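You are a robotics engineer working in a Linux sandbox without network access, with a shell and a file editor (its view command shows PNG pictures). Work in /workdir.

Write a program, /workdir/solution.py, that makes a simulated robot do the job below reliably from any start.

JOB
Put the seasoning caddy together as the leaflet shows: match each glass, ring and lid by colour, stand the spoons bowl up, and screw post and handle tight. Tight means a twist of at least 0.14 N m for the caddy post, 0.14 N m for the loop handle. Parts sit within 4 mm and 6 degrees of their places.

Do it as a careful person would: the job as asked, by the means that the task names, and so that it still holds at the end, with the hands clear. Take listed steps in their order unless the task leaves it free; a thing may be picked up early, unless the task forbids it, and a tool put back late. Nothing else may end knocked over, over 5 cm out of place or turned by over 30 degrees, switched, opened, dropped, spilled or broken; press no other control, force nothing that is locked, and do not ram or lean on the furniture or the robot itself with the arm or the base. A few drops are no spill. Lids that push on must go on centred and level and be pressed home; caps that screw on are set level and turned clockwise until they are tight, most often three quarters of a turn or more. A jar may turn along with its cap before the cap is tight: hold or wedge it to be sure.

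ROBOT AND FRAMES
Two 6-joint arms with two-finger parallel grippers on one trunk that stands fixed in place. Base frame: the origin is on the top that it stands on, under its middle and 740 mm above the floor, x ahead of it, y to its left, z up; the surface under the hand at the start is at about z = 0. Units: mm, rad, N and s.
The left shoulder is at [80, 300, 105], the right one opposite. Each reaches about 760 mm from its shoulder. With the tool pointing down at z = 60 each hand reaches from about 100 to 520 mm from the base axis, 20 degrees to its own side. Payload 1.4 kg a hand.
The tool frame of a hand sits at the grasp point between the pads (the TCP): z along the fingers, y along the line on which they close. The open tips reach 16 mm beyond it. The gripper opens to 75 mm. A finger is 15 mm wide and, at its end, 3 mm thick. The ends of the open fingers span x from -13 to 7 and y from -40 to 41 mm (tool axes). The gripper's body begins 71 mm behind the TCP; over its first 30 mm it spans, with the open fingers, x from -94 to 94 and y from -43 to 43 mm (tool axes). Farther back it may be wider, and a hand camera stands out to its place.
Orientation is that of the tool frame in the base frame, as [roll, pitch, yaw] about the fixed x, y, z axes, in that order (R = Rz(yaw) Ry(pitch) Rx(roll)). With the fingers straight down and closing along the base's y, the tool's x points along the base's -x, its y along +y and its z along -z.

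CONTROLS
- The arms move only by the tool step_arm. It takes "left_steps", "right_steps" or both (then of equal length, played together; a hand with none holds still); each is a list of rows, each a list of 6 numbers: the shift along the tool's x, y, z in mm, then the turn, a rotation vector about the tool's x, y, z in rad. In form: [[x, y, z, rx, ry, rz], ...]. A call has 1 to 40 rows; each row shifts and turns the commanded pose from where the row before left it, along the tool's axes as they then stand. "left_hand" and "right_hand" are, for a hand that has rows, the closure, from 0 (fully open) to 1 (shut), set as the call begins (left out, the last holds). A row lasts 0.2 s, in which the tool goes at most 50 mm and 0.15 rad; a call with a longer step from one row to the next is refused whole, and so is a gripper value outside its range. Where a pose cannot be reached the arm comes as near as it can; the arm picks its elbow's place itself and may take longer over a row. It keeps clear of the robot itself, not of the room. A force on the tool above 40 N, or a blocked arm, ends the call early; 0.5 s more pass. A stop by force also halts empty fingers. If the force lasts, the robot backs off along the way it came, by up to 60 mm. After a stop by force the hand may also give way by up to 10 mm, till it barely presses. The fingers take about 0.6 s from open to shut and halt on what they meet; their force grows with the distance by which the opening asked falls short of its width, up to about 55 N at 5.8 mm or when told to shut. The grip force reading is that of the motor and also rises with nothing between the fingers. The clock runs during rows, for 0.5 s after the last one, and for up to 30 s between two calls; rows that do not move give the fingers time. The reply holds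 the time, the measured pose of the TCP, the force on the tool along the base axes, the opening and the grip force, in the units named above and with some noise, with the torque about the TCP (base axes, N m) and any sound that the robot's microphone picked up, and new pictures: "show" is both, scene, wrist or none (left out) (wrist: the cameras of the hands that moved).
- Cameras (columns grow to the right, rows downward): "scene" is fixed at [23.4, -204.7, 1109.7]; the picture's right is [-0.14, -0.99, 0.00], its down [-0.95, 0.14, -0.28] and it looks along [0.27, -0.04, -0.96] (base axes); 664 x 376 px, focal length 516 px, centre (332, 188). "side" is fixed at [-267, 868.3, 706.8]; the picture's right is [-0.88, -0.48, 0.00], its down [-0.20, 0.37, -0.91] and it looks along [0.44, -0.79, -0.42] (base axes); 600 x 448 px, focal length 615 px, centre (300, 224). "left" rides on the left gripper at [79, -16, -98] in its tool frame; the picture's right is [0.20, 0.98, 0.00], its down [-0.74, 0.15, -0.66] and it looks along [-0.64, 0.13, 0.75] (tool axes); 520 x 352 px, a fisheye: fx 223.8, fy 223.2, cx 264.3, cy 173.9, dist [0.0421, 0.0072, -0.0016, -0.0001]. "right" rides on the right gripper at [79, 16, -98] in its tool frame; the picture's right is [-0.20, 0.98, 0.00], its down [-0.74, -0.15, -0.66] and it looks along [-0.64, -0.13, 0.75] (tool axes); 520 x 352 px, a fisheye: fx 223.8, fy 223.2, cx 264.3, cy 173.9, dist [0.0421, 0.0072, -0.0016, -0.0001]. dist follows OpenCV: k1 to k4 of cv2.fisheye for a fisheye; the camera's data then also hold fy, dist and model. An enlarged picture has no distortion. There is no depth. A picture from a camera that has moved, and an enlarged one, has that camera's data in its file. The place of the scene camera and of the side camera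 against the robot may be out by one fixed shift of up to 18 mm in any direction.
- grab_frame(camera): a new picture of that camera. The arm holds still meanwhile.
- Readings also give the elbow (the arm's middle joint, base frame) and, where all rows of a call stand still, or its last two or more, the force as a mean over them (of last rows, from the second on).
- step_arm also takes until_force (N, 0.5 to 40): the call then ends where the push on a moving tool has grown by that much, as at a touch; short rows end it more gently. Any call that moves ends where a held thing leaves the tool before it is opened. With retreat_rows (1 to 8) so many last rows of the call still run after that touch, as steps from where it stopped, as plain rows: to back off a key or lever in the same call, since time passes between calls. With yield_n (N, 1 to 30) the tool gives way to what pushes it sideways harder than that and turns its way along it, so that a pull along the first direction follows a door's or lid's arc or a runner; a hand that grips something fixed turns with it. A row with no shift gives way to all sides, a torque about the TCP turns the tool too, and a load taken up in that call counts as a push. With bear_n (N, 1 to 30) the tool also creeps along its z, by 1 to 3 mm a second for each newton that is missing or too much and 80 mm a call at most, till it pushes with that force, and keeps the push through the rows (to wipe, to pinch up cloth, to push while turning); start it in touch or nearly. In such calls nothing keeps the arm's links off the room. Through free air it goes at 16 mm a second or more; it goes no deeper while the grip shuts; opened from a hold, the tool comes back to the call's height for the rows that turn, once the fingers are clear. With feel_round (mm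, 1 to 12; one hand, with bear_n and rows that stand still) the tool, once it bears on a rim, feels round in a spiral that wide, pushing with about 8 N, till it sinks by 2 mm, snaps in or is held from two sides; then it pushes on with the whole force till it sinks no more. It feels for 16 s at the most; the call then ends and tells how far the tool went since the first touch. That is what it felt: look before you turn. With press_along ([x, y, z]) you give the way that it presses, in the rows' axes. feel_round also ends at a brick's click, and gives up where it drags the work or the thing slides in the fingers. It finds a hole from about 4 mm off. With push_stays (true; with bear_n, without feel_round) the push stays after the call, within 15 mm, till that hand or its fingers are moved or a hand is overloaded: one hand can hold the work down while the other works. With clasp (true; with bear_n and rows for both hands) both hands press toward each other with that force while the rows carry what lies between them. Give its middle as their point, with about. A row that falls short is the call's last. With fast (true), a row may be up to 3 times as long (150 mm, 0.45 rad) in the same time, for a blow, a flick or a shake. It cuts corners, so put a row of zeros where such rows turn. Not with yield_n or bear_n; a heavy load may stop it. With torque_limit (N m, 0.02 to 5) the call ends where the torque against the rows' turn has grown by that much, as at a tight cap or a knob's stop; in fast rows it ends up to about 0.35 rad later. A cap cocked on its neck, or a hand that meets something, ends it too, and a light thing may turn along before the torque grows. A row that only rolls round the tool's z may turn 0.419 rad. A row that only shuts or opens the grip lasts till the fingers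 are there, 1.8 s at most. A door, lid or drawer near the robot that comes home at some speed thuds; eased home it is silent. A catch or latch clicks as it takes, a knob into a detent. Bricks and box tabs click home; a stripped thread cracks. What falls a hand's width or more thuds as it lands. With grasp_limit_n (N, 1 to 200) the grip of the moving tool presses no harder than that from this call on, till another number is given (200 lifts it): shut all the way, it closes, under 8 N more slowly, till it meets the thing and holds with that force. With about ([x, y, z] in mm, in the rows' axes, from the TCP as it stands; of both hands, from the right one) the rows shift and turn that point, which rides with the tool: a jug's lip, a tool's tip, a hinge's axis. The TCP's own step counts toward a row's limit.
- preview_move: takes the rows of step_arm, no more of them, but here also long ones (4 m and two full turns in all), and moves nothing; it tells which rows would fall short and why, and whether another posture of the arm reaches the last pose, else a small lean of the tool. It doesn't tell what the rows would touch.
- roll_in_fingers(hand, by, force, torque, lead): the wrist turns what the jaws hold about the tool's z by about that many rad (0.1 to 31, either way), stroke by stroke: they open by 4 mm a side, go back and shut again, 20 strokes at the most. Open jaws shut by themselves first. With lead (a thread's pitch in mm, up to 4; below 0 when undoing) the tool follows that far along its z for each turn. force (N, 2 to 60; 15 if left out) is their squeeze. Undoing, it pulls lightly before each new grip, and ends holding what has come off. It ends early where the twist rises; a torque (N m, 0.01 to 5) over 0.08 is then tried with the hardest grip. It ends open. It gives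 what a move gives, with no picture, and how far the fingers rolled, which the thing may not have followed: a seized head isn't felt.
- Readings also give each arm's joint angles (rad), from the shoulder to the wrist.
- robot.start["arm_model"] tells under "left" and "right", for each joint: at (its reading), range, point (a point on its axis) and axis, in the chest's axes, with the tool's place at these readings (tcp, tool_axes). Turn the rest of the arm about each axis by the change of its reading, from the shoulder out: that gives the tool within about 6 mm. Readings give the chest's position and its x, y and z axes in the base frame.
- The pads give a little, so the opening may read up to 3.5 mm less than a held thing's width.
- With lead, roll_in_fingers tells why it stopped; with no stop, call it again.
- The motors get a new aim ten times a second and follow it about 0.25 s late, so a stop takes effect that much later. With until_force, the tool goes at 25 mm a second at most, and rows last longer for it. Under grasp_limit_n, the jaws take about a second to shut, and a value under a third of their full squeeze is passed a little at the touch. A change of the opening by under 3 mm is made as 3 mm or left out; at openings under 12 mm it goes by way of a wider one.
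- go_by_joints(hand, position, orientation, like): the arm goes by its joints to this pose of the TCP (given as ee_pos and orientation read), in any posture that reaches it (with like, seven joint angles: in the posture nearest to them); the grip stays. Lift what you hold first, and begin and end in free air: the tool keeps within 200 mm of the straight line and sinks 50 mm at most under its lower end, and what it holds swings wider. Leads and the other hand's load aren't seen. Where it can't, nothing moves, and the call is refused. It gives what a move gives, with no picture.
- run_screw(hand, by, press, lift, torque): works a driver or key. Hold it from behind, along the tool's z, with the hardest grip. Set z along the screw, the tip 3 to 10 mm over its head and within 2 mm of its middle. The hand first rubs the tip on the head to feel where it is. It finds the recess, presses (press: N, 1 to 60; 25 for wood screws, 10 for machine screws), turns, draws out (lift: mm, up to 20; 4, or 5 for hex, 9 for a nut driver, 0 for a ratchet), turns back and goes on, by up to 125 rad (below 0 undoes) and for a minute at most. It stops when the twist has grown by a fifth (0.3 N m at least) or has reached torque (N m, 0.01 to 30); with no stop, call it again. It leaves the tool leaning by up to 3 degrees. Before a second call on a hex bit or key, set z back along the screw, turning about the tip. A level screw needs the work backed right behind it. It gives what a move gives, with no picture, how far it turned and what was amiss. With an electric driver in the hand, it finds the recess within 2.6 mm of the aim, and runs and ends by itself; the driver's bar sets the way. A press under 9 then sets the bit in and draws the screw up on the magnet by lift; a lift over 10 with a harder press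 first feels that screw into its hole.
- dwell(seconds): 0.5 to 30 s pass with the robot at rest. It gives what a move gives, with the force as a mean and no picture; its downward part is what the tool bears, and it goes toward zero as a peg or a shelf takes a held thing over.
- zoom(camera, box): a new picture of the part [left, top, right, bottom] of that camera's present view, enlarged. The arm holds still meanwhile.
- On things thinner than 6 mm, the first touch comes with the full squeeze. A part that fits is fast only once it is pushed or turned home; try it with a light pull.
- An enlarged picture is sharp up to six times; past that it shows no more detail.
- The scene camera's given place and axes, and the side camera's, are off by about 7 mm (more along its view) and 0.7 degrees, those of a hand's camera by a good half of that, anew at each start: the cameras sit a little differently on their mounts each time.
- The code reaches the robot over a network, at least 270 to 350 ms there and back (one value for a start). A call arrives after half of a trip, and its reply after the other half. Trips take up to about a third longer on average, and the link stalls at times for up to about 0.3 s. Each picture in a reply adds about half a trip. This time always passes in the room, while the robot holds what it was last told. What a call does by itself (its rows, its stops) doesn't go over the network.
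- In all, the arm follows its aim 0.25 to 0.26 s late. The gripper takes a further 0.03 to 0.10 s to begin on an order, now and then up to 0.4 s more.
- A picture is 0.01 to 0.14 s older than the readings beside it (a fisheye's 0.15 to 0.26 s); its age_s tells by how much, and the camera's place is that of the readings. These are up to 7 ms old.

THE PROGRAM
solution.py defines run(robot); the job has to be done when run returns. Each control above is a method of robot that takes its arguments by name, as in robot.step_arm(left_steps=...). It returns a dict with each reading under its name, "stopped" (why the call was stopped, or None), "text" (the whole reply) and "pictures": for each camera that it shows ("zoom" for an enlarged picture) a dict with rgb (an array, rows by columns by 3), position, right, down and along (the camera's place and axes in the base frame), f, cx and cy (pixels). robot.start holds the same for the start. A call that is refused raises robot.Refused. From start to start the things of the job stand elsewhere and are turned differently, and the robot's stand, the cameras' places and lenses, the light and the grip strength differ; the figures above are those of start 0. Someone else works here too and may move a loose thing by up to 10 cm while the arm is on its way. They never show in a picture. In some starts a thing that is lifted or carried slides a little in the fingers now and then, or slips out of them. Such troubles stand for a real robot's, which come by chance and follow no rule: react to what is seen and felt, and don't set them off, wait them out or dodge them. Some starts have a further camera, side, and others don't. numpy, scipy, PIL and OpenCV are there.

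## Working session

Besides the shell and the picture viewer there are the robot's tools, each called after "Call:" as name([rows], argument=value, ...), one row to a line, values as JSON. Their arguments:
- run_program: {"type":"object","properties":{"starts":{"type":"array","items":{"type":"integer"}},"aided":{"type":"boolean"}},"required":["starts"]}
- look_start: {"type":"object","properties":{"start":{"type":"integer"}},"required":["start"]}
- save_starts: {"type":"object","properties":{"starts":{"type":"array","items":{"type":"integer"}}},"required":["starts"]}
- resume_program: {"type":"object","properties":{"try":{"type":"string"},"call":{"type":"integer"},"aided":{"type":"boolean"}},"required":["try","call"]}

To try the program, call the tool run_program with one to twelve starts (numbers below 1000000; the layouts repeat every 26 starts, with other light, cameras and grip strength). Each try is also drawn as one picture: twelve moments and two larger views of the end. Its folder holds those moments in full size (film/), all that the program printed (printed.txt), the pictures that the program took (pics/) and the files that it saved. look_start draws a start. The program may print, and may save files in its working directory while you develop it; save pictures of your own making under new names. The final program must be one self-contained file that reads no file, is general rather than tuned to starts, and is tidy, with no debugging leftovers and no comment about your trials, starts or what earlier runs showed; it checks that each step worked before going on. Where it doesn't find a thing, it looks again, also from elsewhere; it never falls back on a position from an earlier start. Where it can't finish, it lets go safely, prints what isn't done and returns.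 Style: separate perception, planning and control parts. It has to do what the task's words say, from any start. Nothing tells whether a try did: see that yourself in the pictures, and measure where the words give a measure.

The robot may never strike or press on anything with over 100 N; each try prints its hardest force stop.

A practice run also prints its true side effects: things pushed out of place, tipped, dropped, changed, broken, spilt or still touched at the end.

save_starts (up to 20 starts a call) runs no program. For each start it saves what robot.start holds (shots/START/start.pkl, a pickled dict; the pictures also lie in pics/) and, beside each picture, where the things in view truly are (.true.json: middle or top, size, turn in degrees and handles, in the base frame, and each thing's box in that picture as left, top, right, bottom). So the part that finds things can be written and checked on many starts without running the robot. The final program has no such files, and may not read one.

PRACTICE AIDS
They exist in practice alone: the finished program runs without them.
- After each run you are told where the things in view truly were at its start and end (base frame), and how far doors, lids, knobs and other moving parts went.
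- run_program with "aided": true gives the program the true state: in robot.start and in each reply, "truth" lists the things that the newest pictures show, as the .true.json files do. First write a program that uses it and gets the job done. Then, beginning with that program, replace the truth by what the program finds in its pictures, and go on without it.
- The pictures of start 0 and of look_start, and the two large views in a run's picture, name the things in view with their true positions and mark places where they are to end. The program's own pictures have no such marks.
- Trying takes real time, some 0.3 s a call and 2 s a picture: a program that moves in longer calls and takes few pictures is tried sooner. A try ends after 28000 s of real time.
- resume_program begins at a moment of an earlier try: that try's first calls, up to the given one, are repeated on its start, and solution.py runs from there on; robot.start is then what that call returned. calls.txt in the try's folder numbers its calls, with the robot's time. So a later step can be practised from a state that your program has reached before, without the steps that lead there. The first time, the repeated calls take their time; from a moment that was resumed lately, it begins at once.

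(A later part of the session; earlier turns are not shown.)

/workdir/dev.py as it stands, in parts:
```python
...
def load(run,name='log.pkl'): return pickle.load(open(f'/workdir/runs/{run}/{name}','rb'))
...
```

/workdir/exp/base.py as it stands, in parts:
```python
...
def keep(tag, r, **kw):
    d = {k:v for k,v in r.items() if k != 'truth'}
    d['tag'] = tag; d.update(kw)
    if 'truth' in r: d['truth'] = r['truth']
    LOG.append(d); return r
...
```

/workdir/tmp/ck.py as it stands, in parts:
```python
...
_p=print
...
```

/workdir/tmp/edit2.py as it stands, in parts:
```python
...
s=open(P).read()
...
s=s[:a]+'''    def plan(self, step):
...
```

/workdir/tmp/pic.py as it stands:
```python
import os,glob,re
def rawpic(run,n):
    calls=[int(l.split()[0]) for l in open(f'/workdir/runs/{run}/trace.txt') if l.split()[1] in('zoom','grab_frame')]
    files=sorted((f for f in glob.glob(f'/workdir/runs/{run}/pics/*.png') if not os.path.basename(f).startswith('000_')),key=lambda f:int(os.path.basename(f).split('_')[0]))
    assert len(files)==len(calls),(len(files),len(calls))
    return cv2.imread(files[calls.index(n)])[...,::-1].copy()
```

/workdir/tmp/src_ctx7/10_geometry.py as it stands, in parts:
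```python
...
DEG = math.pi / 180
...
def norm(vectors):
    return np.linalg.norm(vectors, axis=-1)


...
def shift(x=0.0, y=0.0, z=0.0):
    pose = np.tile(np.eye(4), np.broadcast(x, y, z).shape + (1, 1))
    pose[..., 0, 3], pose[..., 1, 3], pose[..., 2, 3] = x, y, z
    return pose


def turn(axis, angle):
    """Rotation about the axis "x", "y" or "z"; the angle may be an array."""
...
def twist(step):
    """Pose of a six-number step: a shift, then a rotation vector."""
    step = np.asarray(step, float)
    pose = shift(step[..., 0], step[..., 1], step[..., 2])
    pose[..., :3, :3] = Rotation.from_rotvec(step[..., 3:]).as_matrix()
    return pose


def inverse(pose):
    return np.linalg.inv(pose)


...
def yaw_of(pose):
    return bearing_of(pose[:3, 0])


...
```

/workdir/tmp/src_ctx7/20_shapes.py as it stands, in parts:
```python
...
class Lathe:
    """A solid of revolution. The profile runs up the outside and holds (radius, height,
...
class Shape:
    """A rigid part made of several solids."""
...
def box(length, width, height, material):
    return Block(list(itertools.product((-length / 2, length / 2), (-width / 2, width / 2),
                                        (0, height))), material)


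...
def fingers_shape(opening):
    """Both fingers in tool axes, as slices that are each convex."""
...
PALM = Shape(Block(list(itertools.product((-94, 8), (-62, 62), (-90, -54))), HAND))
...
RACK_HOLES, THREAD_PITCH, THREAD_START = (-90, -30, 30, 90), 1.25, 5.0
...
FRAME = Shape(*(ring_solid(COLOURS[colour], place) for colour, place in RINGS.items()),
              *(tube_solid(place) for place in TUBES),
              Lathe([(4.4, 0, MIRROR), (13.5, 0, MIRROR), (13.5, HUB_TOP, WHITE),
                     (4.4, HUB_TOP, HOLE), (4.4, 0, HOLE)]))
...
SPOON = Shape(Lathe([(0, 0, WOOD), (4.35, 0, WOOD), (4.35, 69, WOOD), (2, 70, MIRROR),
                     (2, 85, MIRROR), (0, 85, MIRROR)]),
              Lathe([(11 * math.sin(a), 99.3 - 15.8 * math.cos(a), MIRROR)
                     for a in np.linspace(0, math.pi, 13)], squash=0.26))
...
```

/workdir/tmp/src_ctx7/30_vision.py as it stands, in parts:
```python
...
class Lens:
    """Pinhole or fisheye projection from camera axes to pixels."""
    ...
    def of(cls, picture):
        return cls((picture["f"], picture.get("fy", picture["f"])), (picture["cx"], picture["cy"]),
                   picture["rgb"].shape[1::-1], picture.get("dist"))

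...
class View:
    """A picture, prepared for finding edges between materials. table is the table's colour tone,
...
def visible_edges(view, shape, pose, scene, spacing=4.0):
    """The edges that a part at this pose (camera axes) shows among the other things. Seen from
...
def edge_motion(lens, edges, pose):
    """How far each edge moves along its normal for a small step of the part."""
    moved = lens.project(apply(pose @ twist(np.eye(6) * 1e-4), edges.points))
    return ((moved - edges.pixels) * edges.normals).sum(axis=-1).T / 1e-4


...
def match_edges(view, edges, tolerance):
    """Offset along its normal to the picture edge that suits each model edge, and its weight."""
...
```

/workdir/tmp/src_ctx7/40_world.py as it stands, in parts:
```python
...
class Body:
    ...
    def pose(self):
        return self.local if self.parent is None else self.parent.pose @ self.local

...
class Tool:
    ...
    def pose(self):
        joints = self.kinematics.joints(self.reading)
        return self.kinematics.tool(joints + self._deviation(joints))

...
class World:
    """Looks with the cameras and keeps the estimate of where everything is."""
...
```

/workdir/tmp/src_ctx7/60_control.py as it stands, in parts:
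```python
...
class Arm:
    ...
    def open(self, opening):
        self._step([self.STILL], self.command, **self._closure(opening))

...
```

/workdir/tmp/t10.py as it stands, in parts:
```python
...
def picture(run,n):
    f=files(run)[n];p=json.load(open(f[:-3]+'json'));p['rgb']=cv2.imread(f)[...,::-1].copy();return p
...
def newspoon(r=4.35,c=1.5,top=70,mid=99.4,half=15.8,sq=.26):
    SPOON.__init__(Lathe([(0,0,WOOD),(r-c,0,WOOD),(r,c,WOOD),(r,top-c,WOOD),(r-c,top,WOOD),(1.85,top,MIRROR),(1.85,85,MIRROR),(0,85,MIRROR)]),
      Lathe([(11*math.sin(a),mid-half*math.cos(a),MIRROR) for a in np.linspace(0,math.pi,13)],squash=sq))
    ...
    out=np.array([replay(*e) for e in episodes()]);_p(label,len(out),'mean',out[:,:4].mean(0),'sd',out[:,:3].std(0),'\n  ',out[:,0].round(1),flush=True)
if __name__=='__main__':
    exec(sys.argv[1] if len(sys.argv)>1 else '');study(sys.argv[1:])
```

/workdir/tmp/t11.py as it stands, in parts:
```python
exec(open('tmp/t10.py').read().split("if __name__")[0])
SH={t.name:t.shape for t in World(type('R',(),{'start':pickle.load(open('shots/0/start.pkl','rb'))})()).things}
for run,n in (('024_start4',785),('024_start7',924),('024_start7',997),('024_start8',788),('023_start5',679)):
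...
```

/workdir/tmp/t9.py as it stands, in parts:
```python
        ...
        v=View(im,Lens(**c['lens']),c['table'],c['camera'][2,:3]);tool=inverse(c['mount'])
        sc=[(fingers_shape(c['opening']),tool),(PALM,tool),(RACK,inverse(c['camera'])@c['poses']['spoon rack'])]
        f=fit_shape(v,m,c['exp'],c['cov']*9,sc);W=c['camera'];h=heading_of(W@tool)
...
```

View /workdir/tmp/o.jpg

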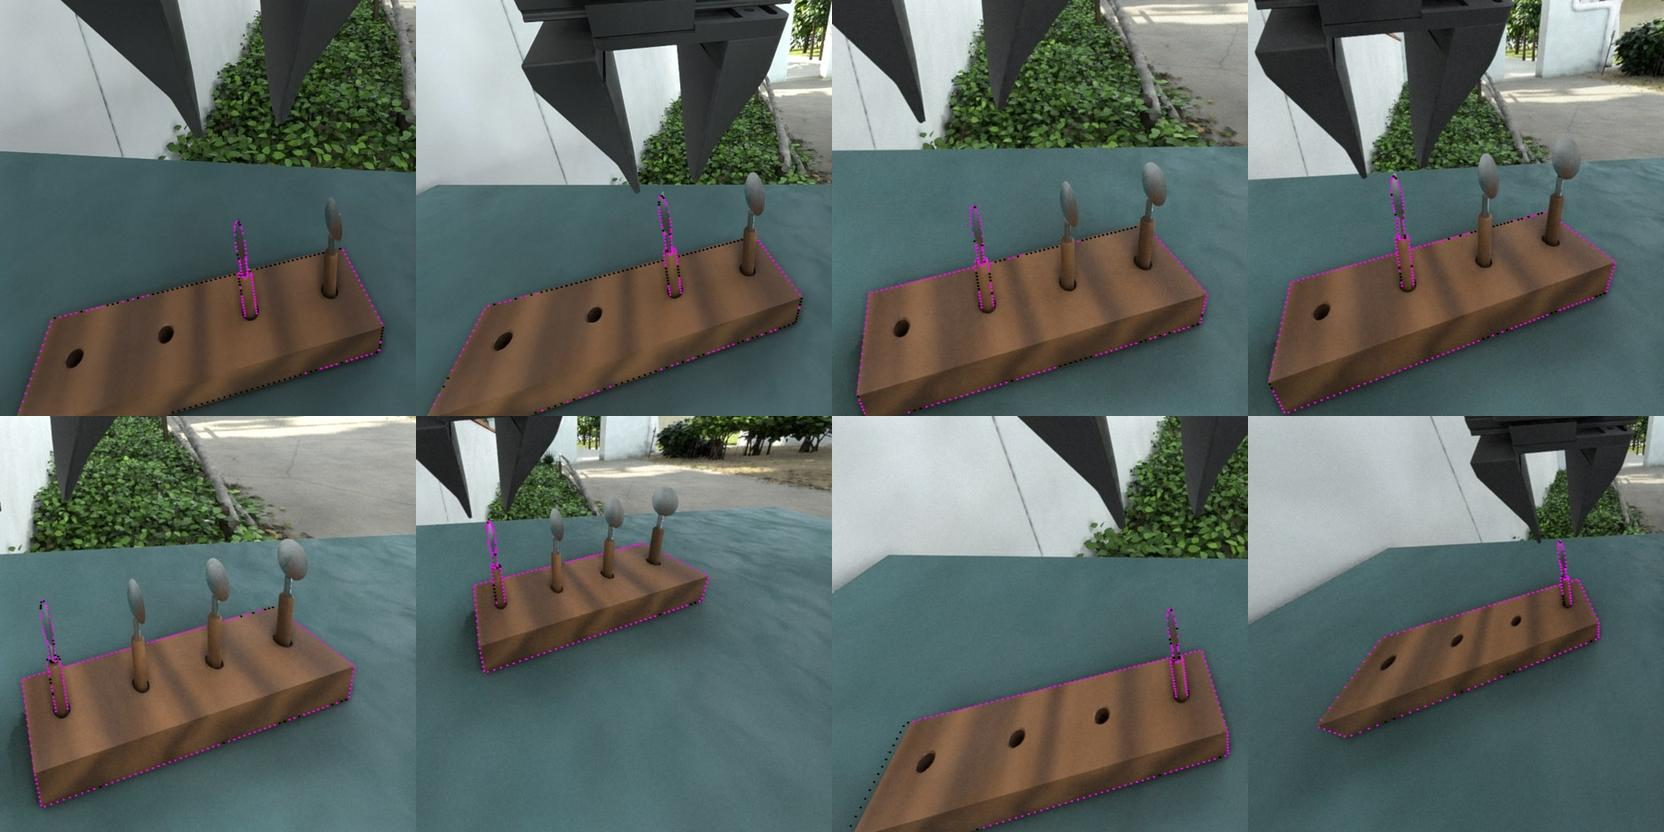

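```bash
cd /workdir && cat > tmp/calib.py <<'EOF'
"""calibrates model dimensions over recorded wrist views"""
exec(open('tmp/t10.py').read().split("if __name__")[0])
from scipy.spatial import cKDTree
SH={t.name:t.shape for t in World(type('R',(),{'start':pickle.load(open('shots/0/start.pkl','rb'))})()).things}
def moved(shape,pose): return [Lathe([(*a,m) for a,m in zip(list(s.start)+[s.end[-1]],list(s.materials)+[0])],pose@s.rigid,norm(s.frame[:3,1])) for s in shape.solids]
def views(name,runs='02[34]_*',every=1,ok=lambda c:True):
    out=[]
    for f in sorted(glob.glob(f'runs/{runs}/cases.pkl')):
        run=f.split('/')[1]
        for c in [c for c in pickle.load(open(f,'rb')) if c['name']==name and c['cam']!='scene' and c['ok'] and ok(c)][::every]:
            p=picture(run,c['n']);out.append((c,View(p['rgb'],Lens.of(p),c['table'],c['camera'][2,:3])))
    return out
def calibrate(V,build,p0,names,rounds=4,skip=lambda c:[]):
    p=np.array(p0,float);poses=[c['pose'] for c,v in V]
    for it,tol in enumerate([3,2,1.5,1.3,1.3,1.3][:rounds]):
        H=np.eye(len(p))/3**2;g=(p0-p)/3**2;res=[];keep=[];sw=[]
        for k,(c,v) in enumerate(V):
            tool=inverse(c['mount']);W=inverse(c['camera']);sc=[(fingers_shape(c['opening']),tool),(PALM,tool)]+[(SH[n],W@P) for n,P in c['poses'].items() if n!=c['name'] and n not in skip(c)]
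            sh=build(p,c);e=visible_edges(v,sh,poses[k],sc,4.)
            if len(e.points)<20: keep.append(None);continue
            o,w=match_edges(v,e,tol);J=[]
            for i in range(len(p)):
                q=p.copy();q[i]+=.3;e2=visible_edges(v,build(q,c),poses[k],[],1.);d,j=cKDTree(np.c_[e2.pixels,6*e2.normals]).query(np.c_[e.pixels,6*e.normals])
                J.append(np.where(d<5,((e2.pixels[j]-e.pixels)*e.normals).sum(1)/.3,0))
            A=np.c_[edge_motion(v.lens,e,poses[k]),np.ones(len(o))];B=np.array(J).T;pri=np.diag([1/25]*3+[1/(2*DEG)**2]*3+[1/.35**2]);x=np.zeros(7)
            for _ in range(5): ww=w/(1+((o-A@x)/(.5*tol))**2)/.3**2/max(1,w.sum()/25);x=np.linalg.solve(A.T*ww@A+pri,A.T*ww@o)
            S=np.linalg.inv(A.T*ww@A+pri);AB=A.T*ww@B;H+=B.T*ww@B-AB.T@S@AB;g+=B.T*ww@(o-A@x);keep.append((x,S@AB));res.append(np.sqrt((ww*(o-A@x)**2).sum()/ww.sum()));sw.append(x[6])
        dp=np.linalg.solve(H,g);p+=dp
        for k,kk in enumerate(keep):
            if kk: poses[k]=poses[k]@twist((kk[0]-kk[1]@dp)[:6])
        _p(it,len(res),'rms %.2f swell %.2f'%(np.mean(res),np.mean(sw)),dict(zip(names,p.round(2).tolist())),'sd',np.sqrt(np.diag(np.linalg.inv(H))),flush=True)
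def rack_spoons(c): return [k for k,P in c['poses'].items() if k.startswith('spoon ') and 'rack' not in k and norm(P[:2,3]-c['poses']['spoon rack'][:2,3])<100 and P[2,3]<8]
if __name__=='__main__': exec(sys.argv[1])
EOF
cat > tmp/c1.py <<'EOF'
newspoon()
V=views('spoon rack',every=2)
def build(p,c):
    L,Wd,H,R,z0=p;s=[box(L,Wd,H,WOOD)]+[Lathe([(0,0,HOLE),(R,0,HOLE),(R,.05,HOLE),(0,.05,HOLE)],shift(x,0,H)) for x in RACK_HOLES]
    for k in rack_spoons(c):
        x=(inverse(c['poses']['spoon rack'])@c['poses'][k])[0,3];s+=moved(SPOON,shift(min(RACK_HOLES,key=lambda h:abs(h-x)),0,z0)@turn('z',math.pi/2))
    return Shape(*s)
calibrate(V,build,[234,60,32,6.3,5],'L W H R z0'.split(),5,rack_spoons)
EOF
cat > tmp/c2.py <<'EOF'
def on(c): return [k for k in ('post','loop handle') if norm(c['poses'][k][:2,3]-c['poses']['stand'][:2,3])<55 and abs(c['poses'][k][2,3]-12)<3]
V=views('stand',every=2)
def build(p,c):
    L,Wd,H=p;s=[box(L,Wd,H,WOOD)]
    for k in on(c):
        P=inverse(c['poses']['stand'])@c['poses'][k];s+=moved(SH[k],shift(math.copysign(47.5,P[0,3]),0,H)@turn('z',math.pi/2))
    return Shape(*s)
calibrate(V,build,[178,75,12],'L W H'.split(),5,on)
V=views('foot',every=25,ok=lambda c:norm(c['poses']['ring frame'][:2,3]-c['poses']['foot'][:2,3])<2 and c['poses']['ring frame'][2,3]<17)
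def build(p,c):
    R,cr,cz,low=p;P=inverse(c['poses']['foot'])@c['poses']['ring frame']
    return Shape(Lathe([(0,low,WOOD),(R,low,WOOD),(R,16-cz,WOOD),(R-cr,16,WOOD),(0,16,WOOD)]),*moved(FRAME,shift(z=16)@turn('z',yaw_of(P))))
calibrate(V,build,[86.8,2.5,2.4,0],'R cr cz low'.split(),5,lambda c:['ring frame'])
EOF
python3 tmp/calib.py "exec(open('tmp/c1.py').read())" > tmp/a.txt 2>&1 &
python3 tmp/calib.py "exec(open('tmp/c2.py').read())" > tmp/b.txt 2>&1; wait; cat tmp/a.txt tmp/b.txt
```

```text
0 42 rms 0.62 swell 0.22 {'L': 232.42, 'W': 60.48, 'H': 32.25, 'R': 5.84, 'z0': 5.72} sd [0.09 0.05 0.09 0.03 0.12]
1 42 rms 0.39 swell -0.03 {'L': 231.91, 'W': 60.52, 'H': 32.23, 'R': 5.68, 'z0': 6.09} sd [0.06 0.05 0.08 0.03 0.07]
2 42 rms 0.32 swell -0.05 {'L': 231.74, 'W': 60.55, 'H': 32.16, 'R': 5.59, 'z0': 6.18} sd [0.08 0.05 0.09 0.03 0.13]
3 42 rms 0.30 swell -0.04 {'L': 231.66, 'W': 60.55, 'H': 32.12, 'R': 5.52, 'z0': 6.23} sd [0.08 0.05 0.1  0.03 0.13]
4 42 rms 0.30 swell -0.04 {'L': 231.6, 'W': 60.57, 'H': 32.06, 'R': 5.46, 'z0': 6.27} sd [0.08 0.05 0.1  0.03 0.13]
0 32 rms 0.60 swell -0.25 {'L': 178.54, 'W': 75.13, 'H': 11.24} sd [0.1  0.04 0.11]
1 32 rms 0.45 swell -0.14 {'L': 178.56, 'W': 74.95, 'H': 11.06} sd [0.11 0.04 0.06]
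2 32 rms 0.37 swell -0.07 {'L': 178.67, 'W': 74.83, 'H': 10.83} sd [0.13 0.05 0.13]
3 32 rms 0.34 swell -0.03 {'L': 178.79, 'W': 74.75, 'H': 10.67} sd [0.13 0.05 0.14]
4 32 rms 0.34 swell -0.01 {'L': 178.89, 'W': 74.69, 'H': 10.52} sd [0.13 0.05 0.14]
0 33 rms 0.57 swell -0.03 {'R': 86.87, 'cr': 1.87, 'cz': 1.98, 'low': 1.88} sd [0.02 0.11 0.07 0.14]
1 33 rms 0.39 swell -0.04 {'R': 86.87, 'cr': 1.95, 'cz': 1.79, 'low': 2.26} sd [0.02 0.11 0.09 0.11]
2 33 rms 0.32 swell -0.02 {'R': 86.85, 'cr': 1.88, 'cz': 1.66, 'low': 2.37} sd [0.03 0.13 0.09 0.11]
3 33 rms 0.29 swell -0.01 {'R': 86.84, 'cr': 1.86, 'cz': 1.6, 'low': 2.42} sd [0.03 0.15 0.09 0.11]
4 33 rms 0.29 swell -0.01 {'R': 86.83, 'cr': 1.84, 'cz': 1.57, 'low': 2.44} sd [0.03 0.16 0.09 0.11]
```

```bash
cd /workdir && wc -l src/*
```

```text
   199 src/10_geometry.py
   259 src/20_shapes.py
   357 src/30_vision.py
   533 src/40_world.py
   559 src/50_plan.py
   172 src/60_control.py
   396 src/70_job.py
  2475 total
```

```bash
cd /workdir && cat src/10_geometry.py src/20_shapes.py
```

```text
"""Assembles the seasoning caddy: ring frame, post, glasses, lids, loop handle, spoons.

Perception  fits 3-D models of the parts to picture edges and keeps one joint estimate of the
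            parts' poses and of the errors of arms and cameras.
Planning    chooses arm, grasp and path by reach and clearance.
Control     moves the soft arms accurately, grips, presses and turns.
Job         goes through the leaflet's steps and checks each of them.

Units are mm, rad, N and N m. Poses are 4 x 4 matrices in the base frame.
"""
import copy
import itertools
import math
from dataclasses import dataclass, field

import cv2
import numpy as np
from scipy.spatial import ConvexHull
from scipy.spatial.transform import Rotation

# ======================================================================================
# Geometry and kinematics
# ======================================================================================

DEG = math.pi / 180
HANDS = ("left", "right")


class Trouble(Exception):
    """A step did not work out; the message says what was seen or felt."""


def norm(vectors):
    return np.linalg.norm(vectors, axis=-1)


def unit(vectors):
    return vectors / (norm(vectors)[..., None] + 1e-12)


def wrap(angle, period=2 * math.pi):
    return (angle + period / 2) % period - period / 2


def shift(x=0.0, y=0.0, z=0.0):
    pose = np.tile(np.eye(4), np.broadcast(x, y, z).shape + (1, 1))
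    pose[..., 0, 3], pose[..., 1, 3], pose[..., 2, 3] = x, y, z
    return pose


def turn(axis, angle):
    """Rotation about the axis "x", "y" or "z"; the angle may be an array."""
    i, j = {"x": (1, 2), "y": (2, 0), "z": (0, 1)}[axis]
    pose = np.tile(np.eye(4), np.shape(angle) + (1, 1))
    pose[..., i, i] = pose[..., j, j] = np.cos(angle)
    pose[..., j, i] = np.sin(angle)
    pose[..., i, j] = -np.sin(angle)
    return pose


def twist(step):
    """Pose of a six-number step: a shift, then a rotation vector."""
    step = np.asarray(step, float)
    pose = shift(step[..., 0], step[..., 1], step[..., 2])
    pose[..., :3, :3] = Rotation.from_rotvec(step[..., 3:]).as_matrix()
    return pose


def inverse(pose):
    return np.linalg.inv(pose)


def step_between(start, end):
    """The six-number step, in the axes of start, that leads to end."""
    relative = inverse(start) @ end
    return np.r_[relative[:3, 3], Rotation.from_matrix(relative[:3, :3]).as_rotvec()]


def blend(start, end, share):
    return start @ twist(step_between(start, end) * share)


def apply(pose, points):
    return np.asarray(points, float) @ np.swapaxes(pose[..., :3, :3], -1, -2) + (
        pose[:3, 3] if pose.ndim == 2 else pose[..., None, :3, 3])


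def adjoint(pose):
    """Carries a small step from the pose's own axes to those of its parent."""
    matrix = np.kron(np.eye(2), pose[:3, :3])
    matrix[:3, 3:] = np.cross(pose[:3, 3], pose[:3, :3], axisb=0, axisc=0)
    return matrix


def bearing_of(vector):
    return math.atan2(vector[1], vector[0])


def yaw_of(pose):
    return bearing_of(pose[:3, 0])


def slant_of(pose):
    """Angle between the pose's z axis and the vertical."""
    return math.acos(np.clip(pose[2, 2], -1, 1))


def is_lying(pose):
    return slant_of(pose) > 14 * DEG


POINTING_DOWN = np.diag([-1.0, 1.0, -1.0, 1.0])


def attitude(heading, tilt=0.0, lean=0.0):
    """Tool orientation. Heading runs from the camera to the fingers, tilt swings the fingers
    that way from straight down, and lean swings them sideways."""
    return turn("z", heading) @ turn("y", -np.asarray(tilt)) @ turn("x", lean) @ POINTING_DOWN


class Kinematics:
    """One six-joint arm: swivel, shoulder, elbow, wrist pitch, wrist lean and roll."""

    UPPER_ARM, FOREARM, WRIST = 264.0, np.array([245.0, 0.0, 60.0]), 74.0
    TOOL = shift(-44.0, 0.0, -166.3) @ POINTING_DOWN
    LOW = np.array([-2.583, -1.536, 0.59, -1.536, 0.035, -2.059])
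    HIGH = np.array([3.019, 2.059, 3.054, 1.536, 3.107, 2.059])

    def __init__(self, hand):
        self.sign = -1 if hand == "left" else 1
        self.base = np.array([60.0, -300.0 * self.sign, 105.0])

    def links(self, joints):
        """Poses at the six joints and, last, of the tool."""
        q = np.moveaxis(np.asarray(joints, float), -1, 0)
        steps = (shift(*self.base) @ turn("z", self.sign * q[0]),
                 shift(20.0) @ turn("y", q[1]),
                 shift(z=self.UPPER_ARM) @ turn("y", q[2] - math.pi / 2),
                 shift(*self.FOREARM) @ turn("y", q[3] - math.pi / 2),
                 shift(z=-self.WRIST) @ turn("x", -self.sign * (q[4] - math.pi / 2)),
                 turn("z", -self.sign * q[5]),
                 self.TOOL)
        return list(itertools.accumulate(steps, np.matmul))

    def tool(self, joints):
        return self.links(joints)[-1]

    def axes(self, joints):
        """A point on each joint's axis, the axes' directions, and the tool pose."""
        links = self.links(joints)
        directions = [self.sign * links[0][:3, 2], *(link[:3, 1] for link in links[1:4]),
                      -self.sign * links[4][:3, 0], -self.sign * links[5][:3, 2]]
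        return np.array([link[:3, 3] for link in links[:6]]), np.array(directions), links[6]

    def joints(self, tool, longest=515.0):
        """Joint angles for tool poses. A wrist farther from the shoulder than longest is drawn in."""
        wrist = tool @ inverse(self.TOOL)
        x, y, z = np.moveaxis(wrist[..., :3, 3] - self.base, -1, 0)
        swivel = np.arctan2(y, x)
        rest = turn("z", -swivel) @ wrist
        pitch = np.arctan2(rest[..., 0, 2], rest[..., 2, 2])
        lean = -np.arcsin(np.clip(rest[..., 1, 2], -1, 1))
        roll = np.arctan2(rest[..., 1, 0], rest[..., 1, 1])
        out = np.hypot(x, y) - 20.0 + self.WRIST * np.sin(pitch)
        up = z + self.WRIST * np.cos(pitch)
        out, up = np.array([out, up]) * np.minimum(1, longest / np.hypot(out, up))
        span, upper, fore = np.hypot(out, up), self.UPPER_ARM, norm(self.FOREARM)
        spread = np.arccos(np.clip((upper**2 + span**2 - fore**2) / (2 * upper * span), -1, 1))
        shoulder = np.arctan2(out, up) - spread
        forearm = math.atan2(self.FOREARM[2], self.FOREARM[0]) - np.arctan2(
            up - upper * np.cos(shoulder), out - upper * np.sin(shoulder))
        return np.stack([self.sign * swivel, shoulder, forearm - shoulder + math.pi / 2,
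                         pitch - forearm + math.pi / 2, math.pi / 2 - self.sign * lean,
                         -self.sign * roll], axis=-1)

    def margin(self, joints):
        """How far the joints are from their nearest limit; the elbow's keeps it from straightening."""
        return np.minimum(joints - self.LOW, self.HIGH - joints).min(axis=-1)

    def limited(self, tool, margin):
        """Joint angles for tool poses, held back from their limits by a margin."""
        return np.clip(self.joints(tool, 508.0 - 50 * margin), self.LOW + margin, self.HIGH - margin)

    def weight_torques(self, joints, payload):
        """Torque of the arm's own weight and of a payload (kg) about each joint."""
        points, directions, tool = self.axes(joints)
        masses = np.array([1.2, 1.0, 0.45, 0.4, 0.8, payload])
        centres = np.array([points[1:3].mean(0), points[2:4].mean(0), points[3], points[4],
                            apply(tool, [-35, 0, -100]), tool[:3, 3]])
        return np.array([
            np.cross(centres[first:] - point, [0, 0, -0.00981]) @ direction @ masses[first:]
            for first, point, direction in zip((0, 0, 1, 2, 4, 4), points, directions)])

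    def bearing(self, place):
        """Direction from the arm's base to a place."""
        return math.atan2(place[1] - self.base[1], place[0] - self.base[0])


KINEMATICS = {hand: Kinematics(hand) for hand in HANDS}


# ======================================================================================
# Models of the parts
# ======================================================================================

# Materials; from STEEL on their colour is too changeable to vouch for an edge.
(TABLE, WOOD, RED, GREEN, YELLOW, WHITE, HOLE, HAND,
 STEEL, CHILLI, SUGAR, VINEGAR, FISH_SAUCE, MIRROR) = MATERIALS = range(14)
GREYS = (WHITE, HOLE, HAND, STEEL, SUGAR, MIRROR)
COLOURS = {"red": RED, "white": WHITE, "green": GREEN, "yellow": YELLOW}
FILLINGS = {RED: CHILLI, WHITE: SUGAR, GREEN: VINEGAR, YELLOW: FISH_SAUCE}


class Lathe:
    """A solid of revolution. The profile runs up the outside and holds (radius, height,
    material up to the next point); frame places the solid's axes in the part."""

    def __init__(self, profile, frame=np.eye(4), squash=1.0):
        self.rigid = frame
        self.frame = frame @ np.diag([1.0, squash, 1.0, 1.0])
        self.to_own = inverse(self.frame)
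        corners = np.array([point[:2] for point in profile], float)
        self.start, self.end = corners[:-1], corners[1:]
        self.materials = np.array([point[2] for point in profile[:-1]])
        self.low, self.high = np.minimum(self.start, self.end), np.maximum(self.start, self.end)
        self.points, self.point_materials = self._surface()

    def cast(self, eye, rays):
        """Where each ray first meets the solid, in ray lengths, and the material there."""
        x, y, z = apply(self.to_own, eye)
        dx, dy, dz = (rays @ self.to_own[:3, :3].T).T[:, :, None]
        widening, rise = (self.end - self.start).T
        flat = np.abs(rise) < 1e-6
        slope = widening / np.where(flat, 1.0, rise)
        radius = self.start[:, 0] + slope * (z - self.start[:, 1])
        a = dx**2 + dy**2 - (slope * dz)**2
        b = dx * x + dy * y - radius * slope * dz
        with np.errstate(all="ignore"):
            root = np.sqrt(b**2 - a * (x**2 + y**2 - radius**2))
            depth = (self.start[:, 1] - z) / dz
            reach = np.hypot(x + depth * dx, y + depth * dy)
            hit = flat & (depth > 0) & (reach >= self.low[:, 0]) & (reach <= self.high[:, 0])
            depth = np.where(hit, depth, np.inf)
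            for other in ((-b - root) / a, (-b + root) / a):
                height = z + other * dz
                hit = ~flat & (other > 0) & (height >= self.low[:, 1]) & (height <= self.high[:, 1])
                depth = np.where(hit & (other < depth), other, depth)
        return depth.min(axis=1), self.materials[depth.argmin(axis=1)]

    def outline(self, eye, spacing):
        """Points and tangents of the lines that may show as edges from the eye."""
        eye = apply(self.to_own, eye)
        widening, rise = (self.end - self.start).T
        points, tangents = [], []
        for k, (radius, height) in enumerate(self.start):
            if radius > 0:
                angle = np.linspace(0, 2 * math.pi, max(12, int(6.3 * radius / spacing)), False)
                cos, sin = np.cos(angle), np.sin(angle)
                facing = [rise[n] * (eye[0] * cos + eye[1] * sin - radius)
                          > widening[n] * (eye[2] - height) for n in (k - 1, k)]
                border = self.materials[k - 1] != self.materials[k]
                shows = (facing[0] != facing[1]) | (border & facing[0])
                points.append(np.c_[radius * cos, radius * sin, height + 0 * cos][shows])
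                tangents.append(np.c_[-sin, cos, 0 * cos][shows])
            if abs(rise[k]) > 1e-6:
                slope = widening[k] / rise[k]
                cosine = (radius + slope * (eye[2] - height)) / (norm(eye[:2]) + 1e-9)
                count = round(abs(rise[k]) / spacing) if abs(cosine) < 1 else 0
                for side in (-1, 1) if count else ():
                    angle = math.atan2(eye[1], eye[0]) + side * math.acos(cosine)
                    out = np.array([math.cos(angle), math.sin(angle), 0.0])
                    along = slope * out + [0, 0, 1]
                    points.append(radius * out + [0, 0, height]
                                  + np.outer((np.arange(count) + 0.5) / count * rise[k], along))
                    tangents.append(np.tile(along, (count, 1)))
        return apply(self.frame, np.vstack(points)), np.vstack(tangents) @ self.frame[:3, :3].T

    def _surface(self):
        """Points spread over the surface, and their materials."""
        points, materials = [], []
        for start, end, material in zip(self.start, self.end, self.materials):
            count = math.ceil(norm(end - start) / 12)
            for share in (np.arange(count) + 0.5) / count:
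                radius, height = start + share * (end - start)
                angle = np.linspace(0, 2 * math.pi, int(np.clip(radius / 1.8, 3, 16)), False)
                points += [(radius * math.cos(a), radius * math.sin(a), height) for a in angle]
                materials += [material] * len(angle)
        return apply(self.frame, points), np.array(materials)

    def grey_points(self):
        return self.points[np.isin(self.point_materials, GREYS)]

    def distance(self, points):
        """Distance to the solid, taken as a stack of full discs."""
        own = apply(inverse(self.rigid), points)
        radius, height = norm(own[:, :2])[:, None], own[:, 2:]
        walls = self.end[:, 1] > self.start[:, 1]
        out = radius - self.high[walls, 0]
        beyond = np.maximum(self.low[walls, 1] - height, height - self.high[walls, 1])
        return np.where((out > 0) & (beyond > 0), np.hypot(out, beyond),
                        np.maximum(out, beyond)).min(axis=1)


class Block:
    """A convex solid of one material, given by its corners."""

    def __init__(self, corners, material):
        self.corners, self.material = np.array(corners, float), material
        hull = ConvexHull(self.corners)
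        self.planes, self.faces = hull.equations, hull.simplices
        self.creases = [(face, other, *np.intersect1d(self.faces[face], self.faces[other]))
                        for face, others in enumerate(hull.neighbors)
                        for other in others if other > face]
        shares = np.array([(a, b, 9 - a - b) for a in (1, 4, 7) for b in (1, 4, 7) if a + b < 9])
        self.points = (shares / 9 @ self.corners[self.faces]).reshape(-1, 3)
        self.point_materials = np.full(len(self.points), material)

    def cast(self, eye, rays):
        closing = rays @ self.planes[:, :3].T
        with np.errstate(all="ignore"):
            depth = -(self.planes @ np.r_[eye, 1]) / closing
        enter = np.where(closing < 0, depth, 0).max(axis=1)
        leave = np.where(closing > 0, depth, np.inf).min(axis=1)
        return np.where(enter < leave, enter, np.inf), np.full(len(rays), self.material)

    def outline(self, eye, spacing):
        facing = self.planes @ np.r_[eye, 1] > 0
        points, tangents = [np.empty((0, 3))], [np.empty((0, 3))]
        for face, other, first, last in self.creases:
            if facing[face] != facing[other]:
                along = self.corners[last] - self.corners[first]
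                count = math.ceil(norm(along) / spacing)
                points.append(self.corners[first]
                              + np.outer((np.arange(count) + 0.5) / count, along))
                tangents.append(np.tile(unit(along), (count, 1)))
        return np.vstack(points), np.vstack(tangents)

    def grey_points(self):
        return self.corners if self.material in GREYS else self.corners[:0]

    def distance(self, points):
        return (points @ self.planes[:, :3].T + self.planes[:, 3]).max(axis=1)


class Shape:
    """A rigid part made of several solids."""

    def __init__(self, *solids):
        self.solids = solids
        self.points = np.vstack([solid.points for solid in solids])
        self.materials = np.concatenate([solid.point_materials for solid in solids])
        self.extent = np.vstack([self.points] + [s.corners for s in solids if isinstance(s, Block)])
        self.centre = (self.extent.min(axis=0) + self.extent.max(axis=0)) / 2
        self.radius = norm(self.extent - self.centre).max() + 3

    def cast(self, eye, rays):
        depth, material = np.full(len(rays), np.inf), np.full(len(rays), TABLE)
        near = np.flatnonzero(norm(np.cross(unit(rays), self.centre - eye)) < self.radius)
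        for solid in self.solids if len(near) else ():
            own_depth, own_material = solid.cast(eye, rays[near])
            closer = own_depth < depth[near]
            depth[near[closer]], material[near[closer]] = own_depth[closer], own_material[closer]
        return depth, material

    def outline(self, eye, spacing):
        lines = [solid.outline(eye, spacing) for solid in self.solids]
        return (np.vstack(column) for column in zip(*lines))

    def distance(self, points):
        return np.min([solid.distance(points) for solid in self.solids], axis=0)


def box(length, width, height, material):
    return Block(list(itertools.product((-length / 2, length / 2), (-width / 2, width / 2),
                                        (0, height))), material)


def ring_solid(colour, place):
    corners = [(28.6, 24), (33, 24), (33, 36), (30.3, 36), (28.6, 34.3), (28.6, 24)]
    return Lathe([(*corner, colour) for corner in corners], shift(*place))


def tube_solid(place):
    return Lathe([(0, 0, MIRROR), (10.5, 0, MIRROR), (10.5, 38, WHITE), (6.5, 38, WHITE),
                  (5, 36.3, HOLE), (5, 3, HOLE), (0, 3, HOLE)], shift(*place))


def glass_shape(colour):
    filling = FILLINGS[colour]
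    return Shape(Lathe([(0, 8.2, filling), (22.4, 8.2, filling), (24.4, 57, filling),
                        (0, 57, filling)]),
                 Lathe([(26.9, 59.2, colour), (27.3, 59.2, colour), (27.3, 73.8, colour),
                        (26.9, 73.8, colour), (26.9, 59.2, colour)]))


def lid_shape(colour):
    corners = [(0, 0), (23, 0), (23, 7), (28.5, 7), (28.5, 10), (9.5, 16), (9.5, 27), (7.5, 29),
               (0, 29)]
    return Shape(Lathe([(*corner, colour) for corner in corners]))


def fingers_shape(opening):
    """Both fingers in tool axes, as slices that are each convex."""
    solids = []
    for side in (-1, 1):
        sections = [[(x, side * (opening / 2 + y), z)
                     for x, y in ((near, 0), (far, 0), (far, thin), (near, thick))]
                    for z, near, far, thick, thin in FINGER]
        solids += [Block(lower + upper, HAND) for lower, upper in zip(sections, sections[1:])]
    return Shape(*solids)


def arm_shapes(hand, tool):
    """The links of an arm, roughly, in the base frame."""
    kinematics, cube = KINEMATICS[hand], np.array(list(itertools.product((-36, 36), repeat=3)))
    joints = [link[:3, 3] for link in kinematics.links(kinematics.joints(tool))[1:5]]
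    ends = [kinematics.base * [1, 1, 0], *joints, *apply(tool, [(-30, 0, -30), (70, 0, -100)])]
    return [Shape(Block(np.vstack([a + cube, b + cube]), HAND)) for a, b in zip(ends, ends[1:])]


# Cross-sections of a finger: z, x of its camera side and far side, thickness at these two.
FINGER = ((16, 6.5, -6.4, 2.8, 2), (-8, 6.5, -23.6, 7, 2), (-34, 6.5, -42.5, 16.6, 2.5),
          (-56, 6.5, -92, 25, 8))
GRIP_POINT = np.array([1.0, 0.0, 13.0])
PALM = Shape(Block(list(itertools.product((-94, 8), (-62, 62), (-90, -54))), HAND))

FOOT_TOP, STUD_TOP, HUB_TOP, TUBE_TOP, RING_TOP = 16.0, 80.0, 52.0, 38.0, 36.0
GLASS_TOP, PLUG_DEPTH, POST_SHOULDER, POST_TOP, LOOP_CENTRE = 76.0, 7.0, 52.0, 64.0, 47.0
STAND_TOP, STAND_PLACE, RACK_TOP, RACK_FLOOR, TUBE_FLOOR = 12.0, 47.5, 32.0, 5.0, 3.0
RINGS = {"red": (33, 33), "white": (33, -33), "green": (-33, 33), "yellow": (-33, -33)}
TUBES = ((64, 0), (0, 64), (0, -64), (-64, 0))
RACK_HOLES, THREAD_PITCH, THREAD_START = (-90, -30, 30, 90), 1.25, 5.0

FOOT = Shape(Lathe([(0, 0, WOOD), (86.8, 0, WOOD), (86.8, 13.6, WOOD), (84.3, FOOT_TOP, WOOD),
                    (3.9, FOOT_TOP, MIRROR), (3.9, 68, STEEL), (3.9, 79, STEEL),
                    (3, STUD_TOP, STEEL), (0, STUD_TOP, STEEL)]))
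FRAME = Shape(*(ring_solid(COLOURS[colour], place) for colour, place in RINGS.items()),
              *(tube_solid(place) for place in TUBES),
              Lathe([(4.4, 0, MIRROR), (13.5, 0, MIRROR), (13.5, HUB_TOP, WHITE),
                     (4.4, HUB_TOP, HOLE), (4.4, 0, HOLE)]))
POST = Shape(Lathe([(0, 0, MIRROR), (10.85, 0, MIRROR), (10.85, 49.5, MIRROR),
                    (9.3, POST_SHOULDER, STEEL), (3.9, POST_SHOULDER, MIRROR), (3.9, 63, MIRROR),
                    (3, POST_TOP, STEEL), (0, POST_TOP, STEEL)]))
HANDLE = Shape(Lathe([(0, 0, MIRROR), (10.9, 0, MIRROR), (10.9, 14, STEEL), (6.9, 21, STEEL),
                      (0, 21, STEEL)]),
               Lathe([(24.4 + 4.5 * math.cos(a), 4.5 * math.sin(a), STEEL)
                      for a in np.linspace(0, 2 * math.pi, 17)],
                     shift(z=LOOP_CENTRE) @ turn("x", math.pi / 2), squash=1.02))
SPOON = Shape(Lathe([(0, 0, WOOD), (4.35, 0, WOOD), (4.35, 69, WOOD), (2, 70, MIRROR),
                     (2, 85, MIRROR), (0, 85, MIRROR)]),
              Lathe([(11 * math.sin(a), 99.3 - 15.8 * math.cos(a), MIRROR)
                     for a in np.linspace(0, math.pi, 13)], squash=0.26))
STAND = Shape(box(178, 75, STAND_TOP, WOOD),
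              *(Lathe([(0, 0, WOOD), (3.3, 0, WOOD), (3.3, 10, WOOD), (0, 10, WOOD)], shift(x, 0, STAND_TOP))
                for x in (-STAND_PLACE, STAND_PLACE)))
RACK = Shape(box(234, 60, RACK_TOP, WOOD))
LEAFLET = Shape(Block([(x + back, y, z) for x, z in ((0, 0), (147, 266)) for y in (-209, 209)
                       for back in (0, 3)], WHITE))
```

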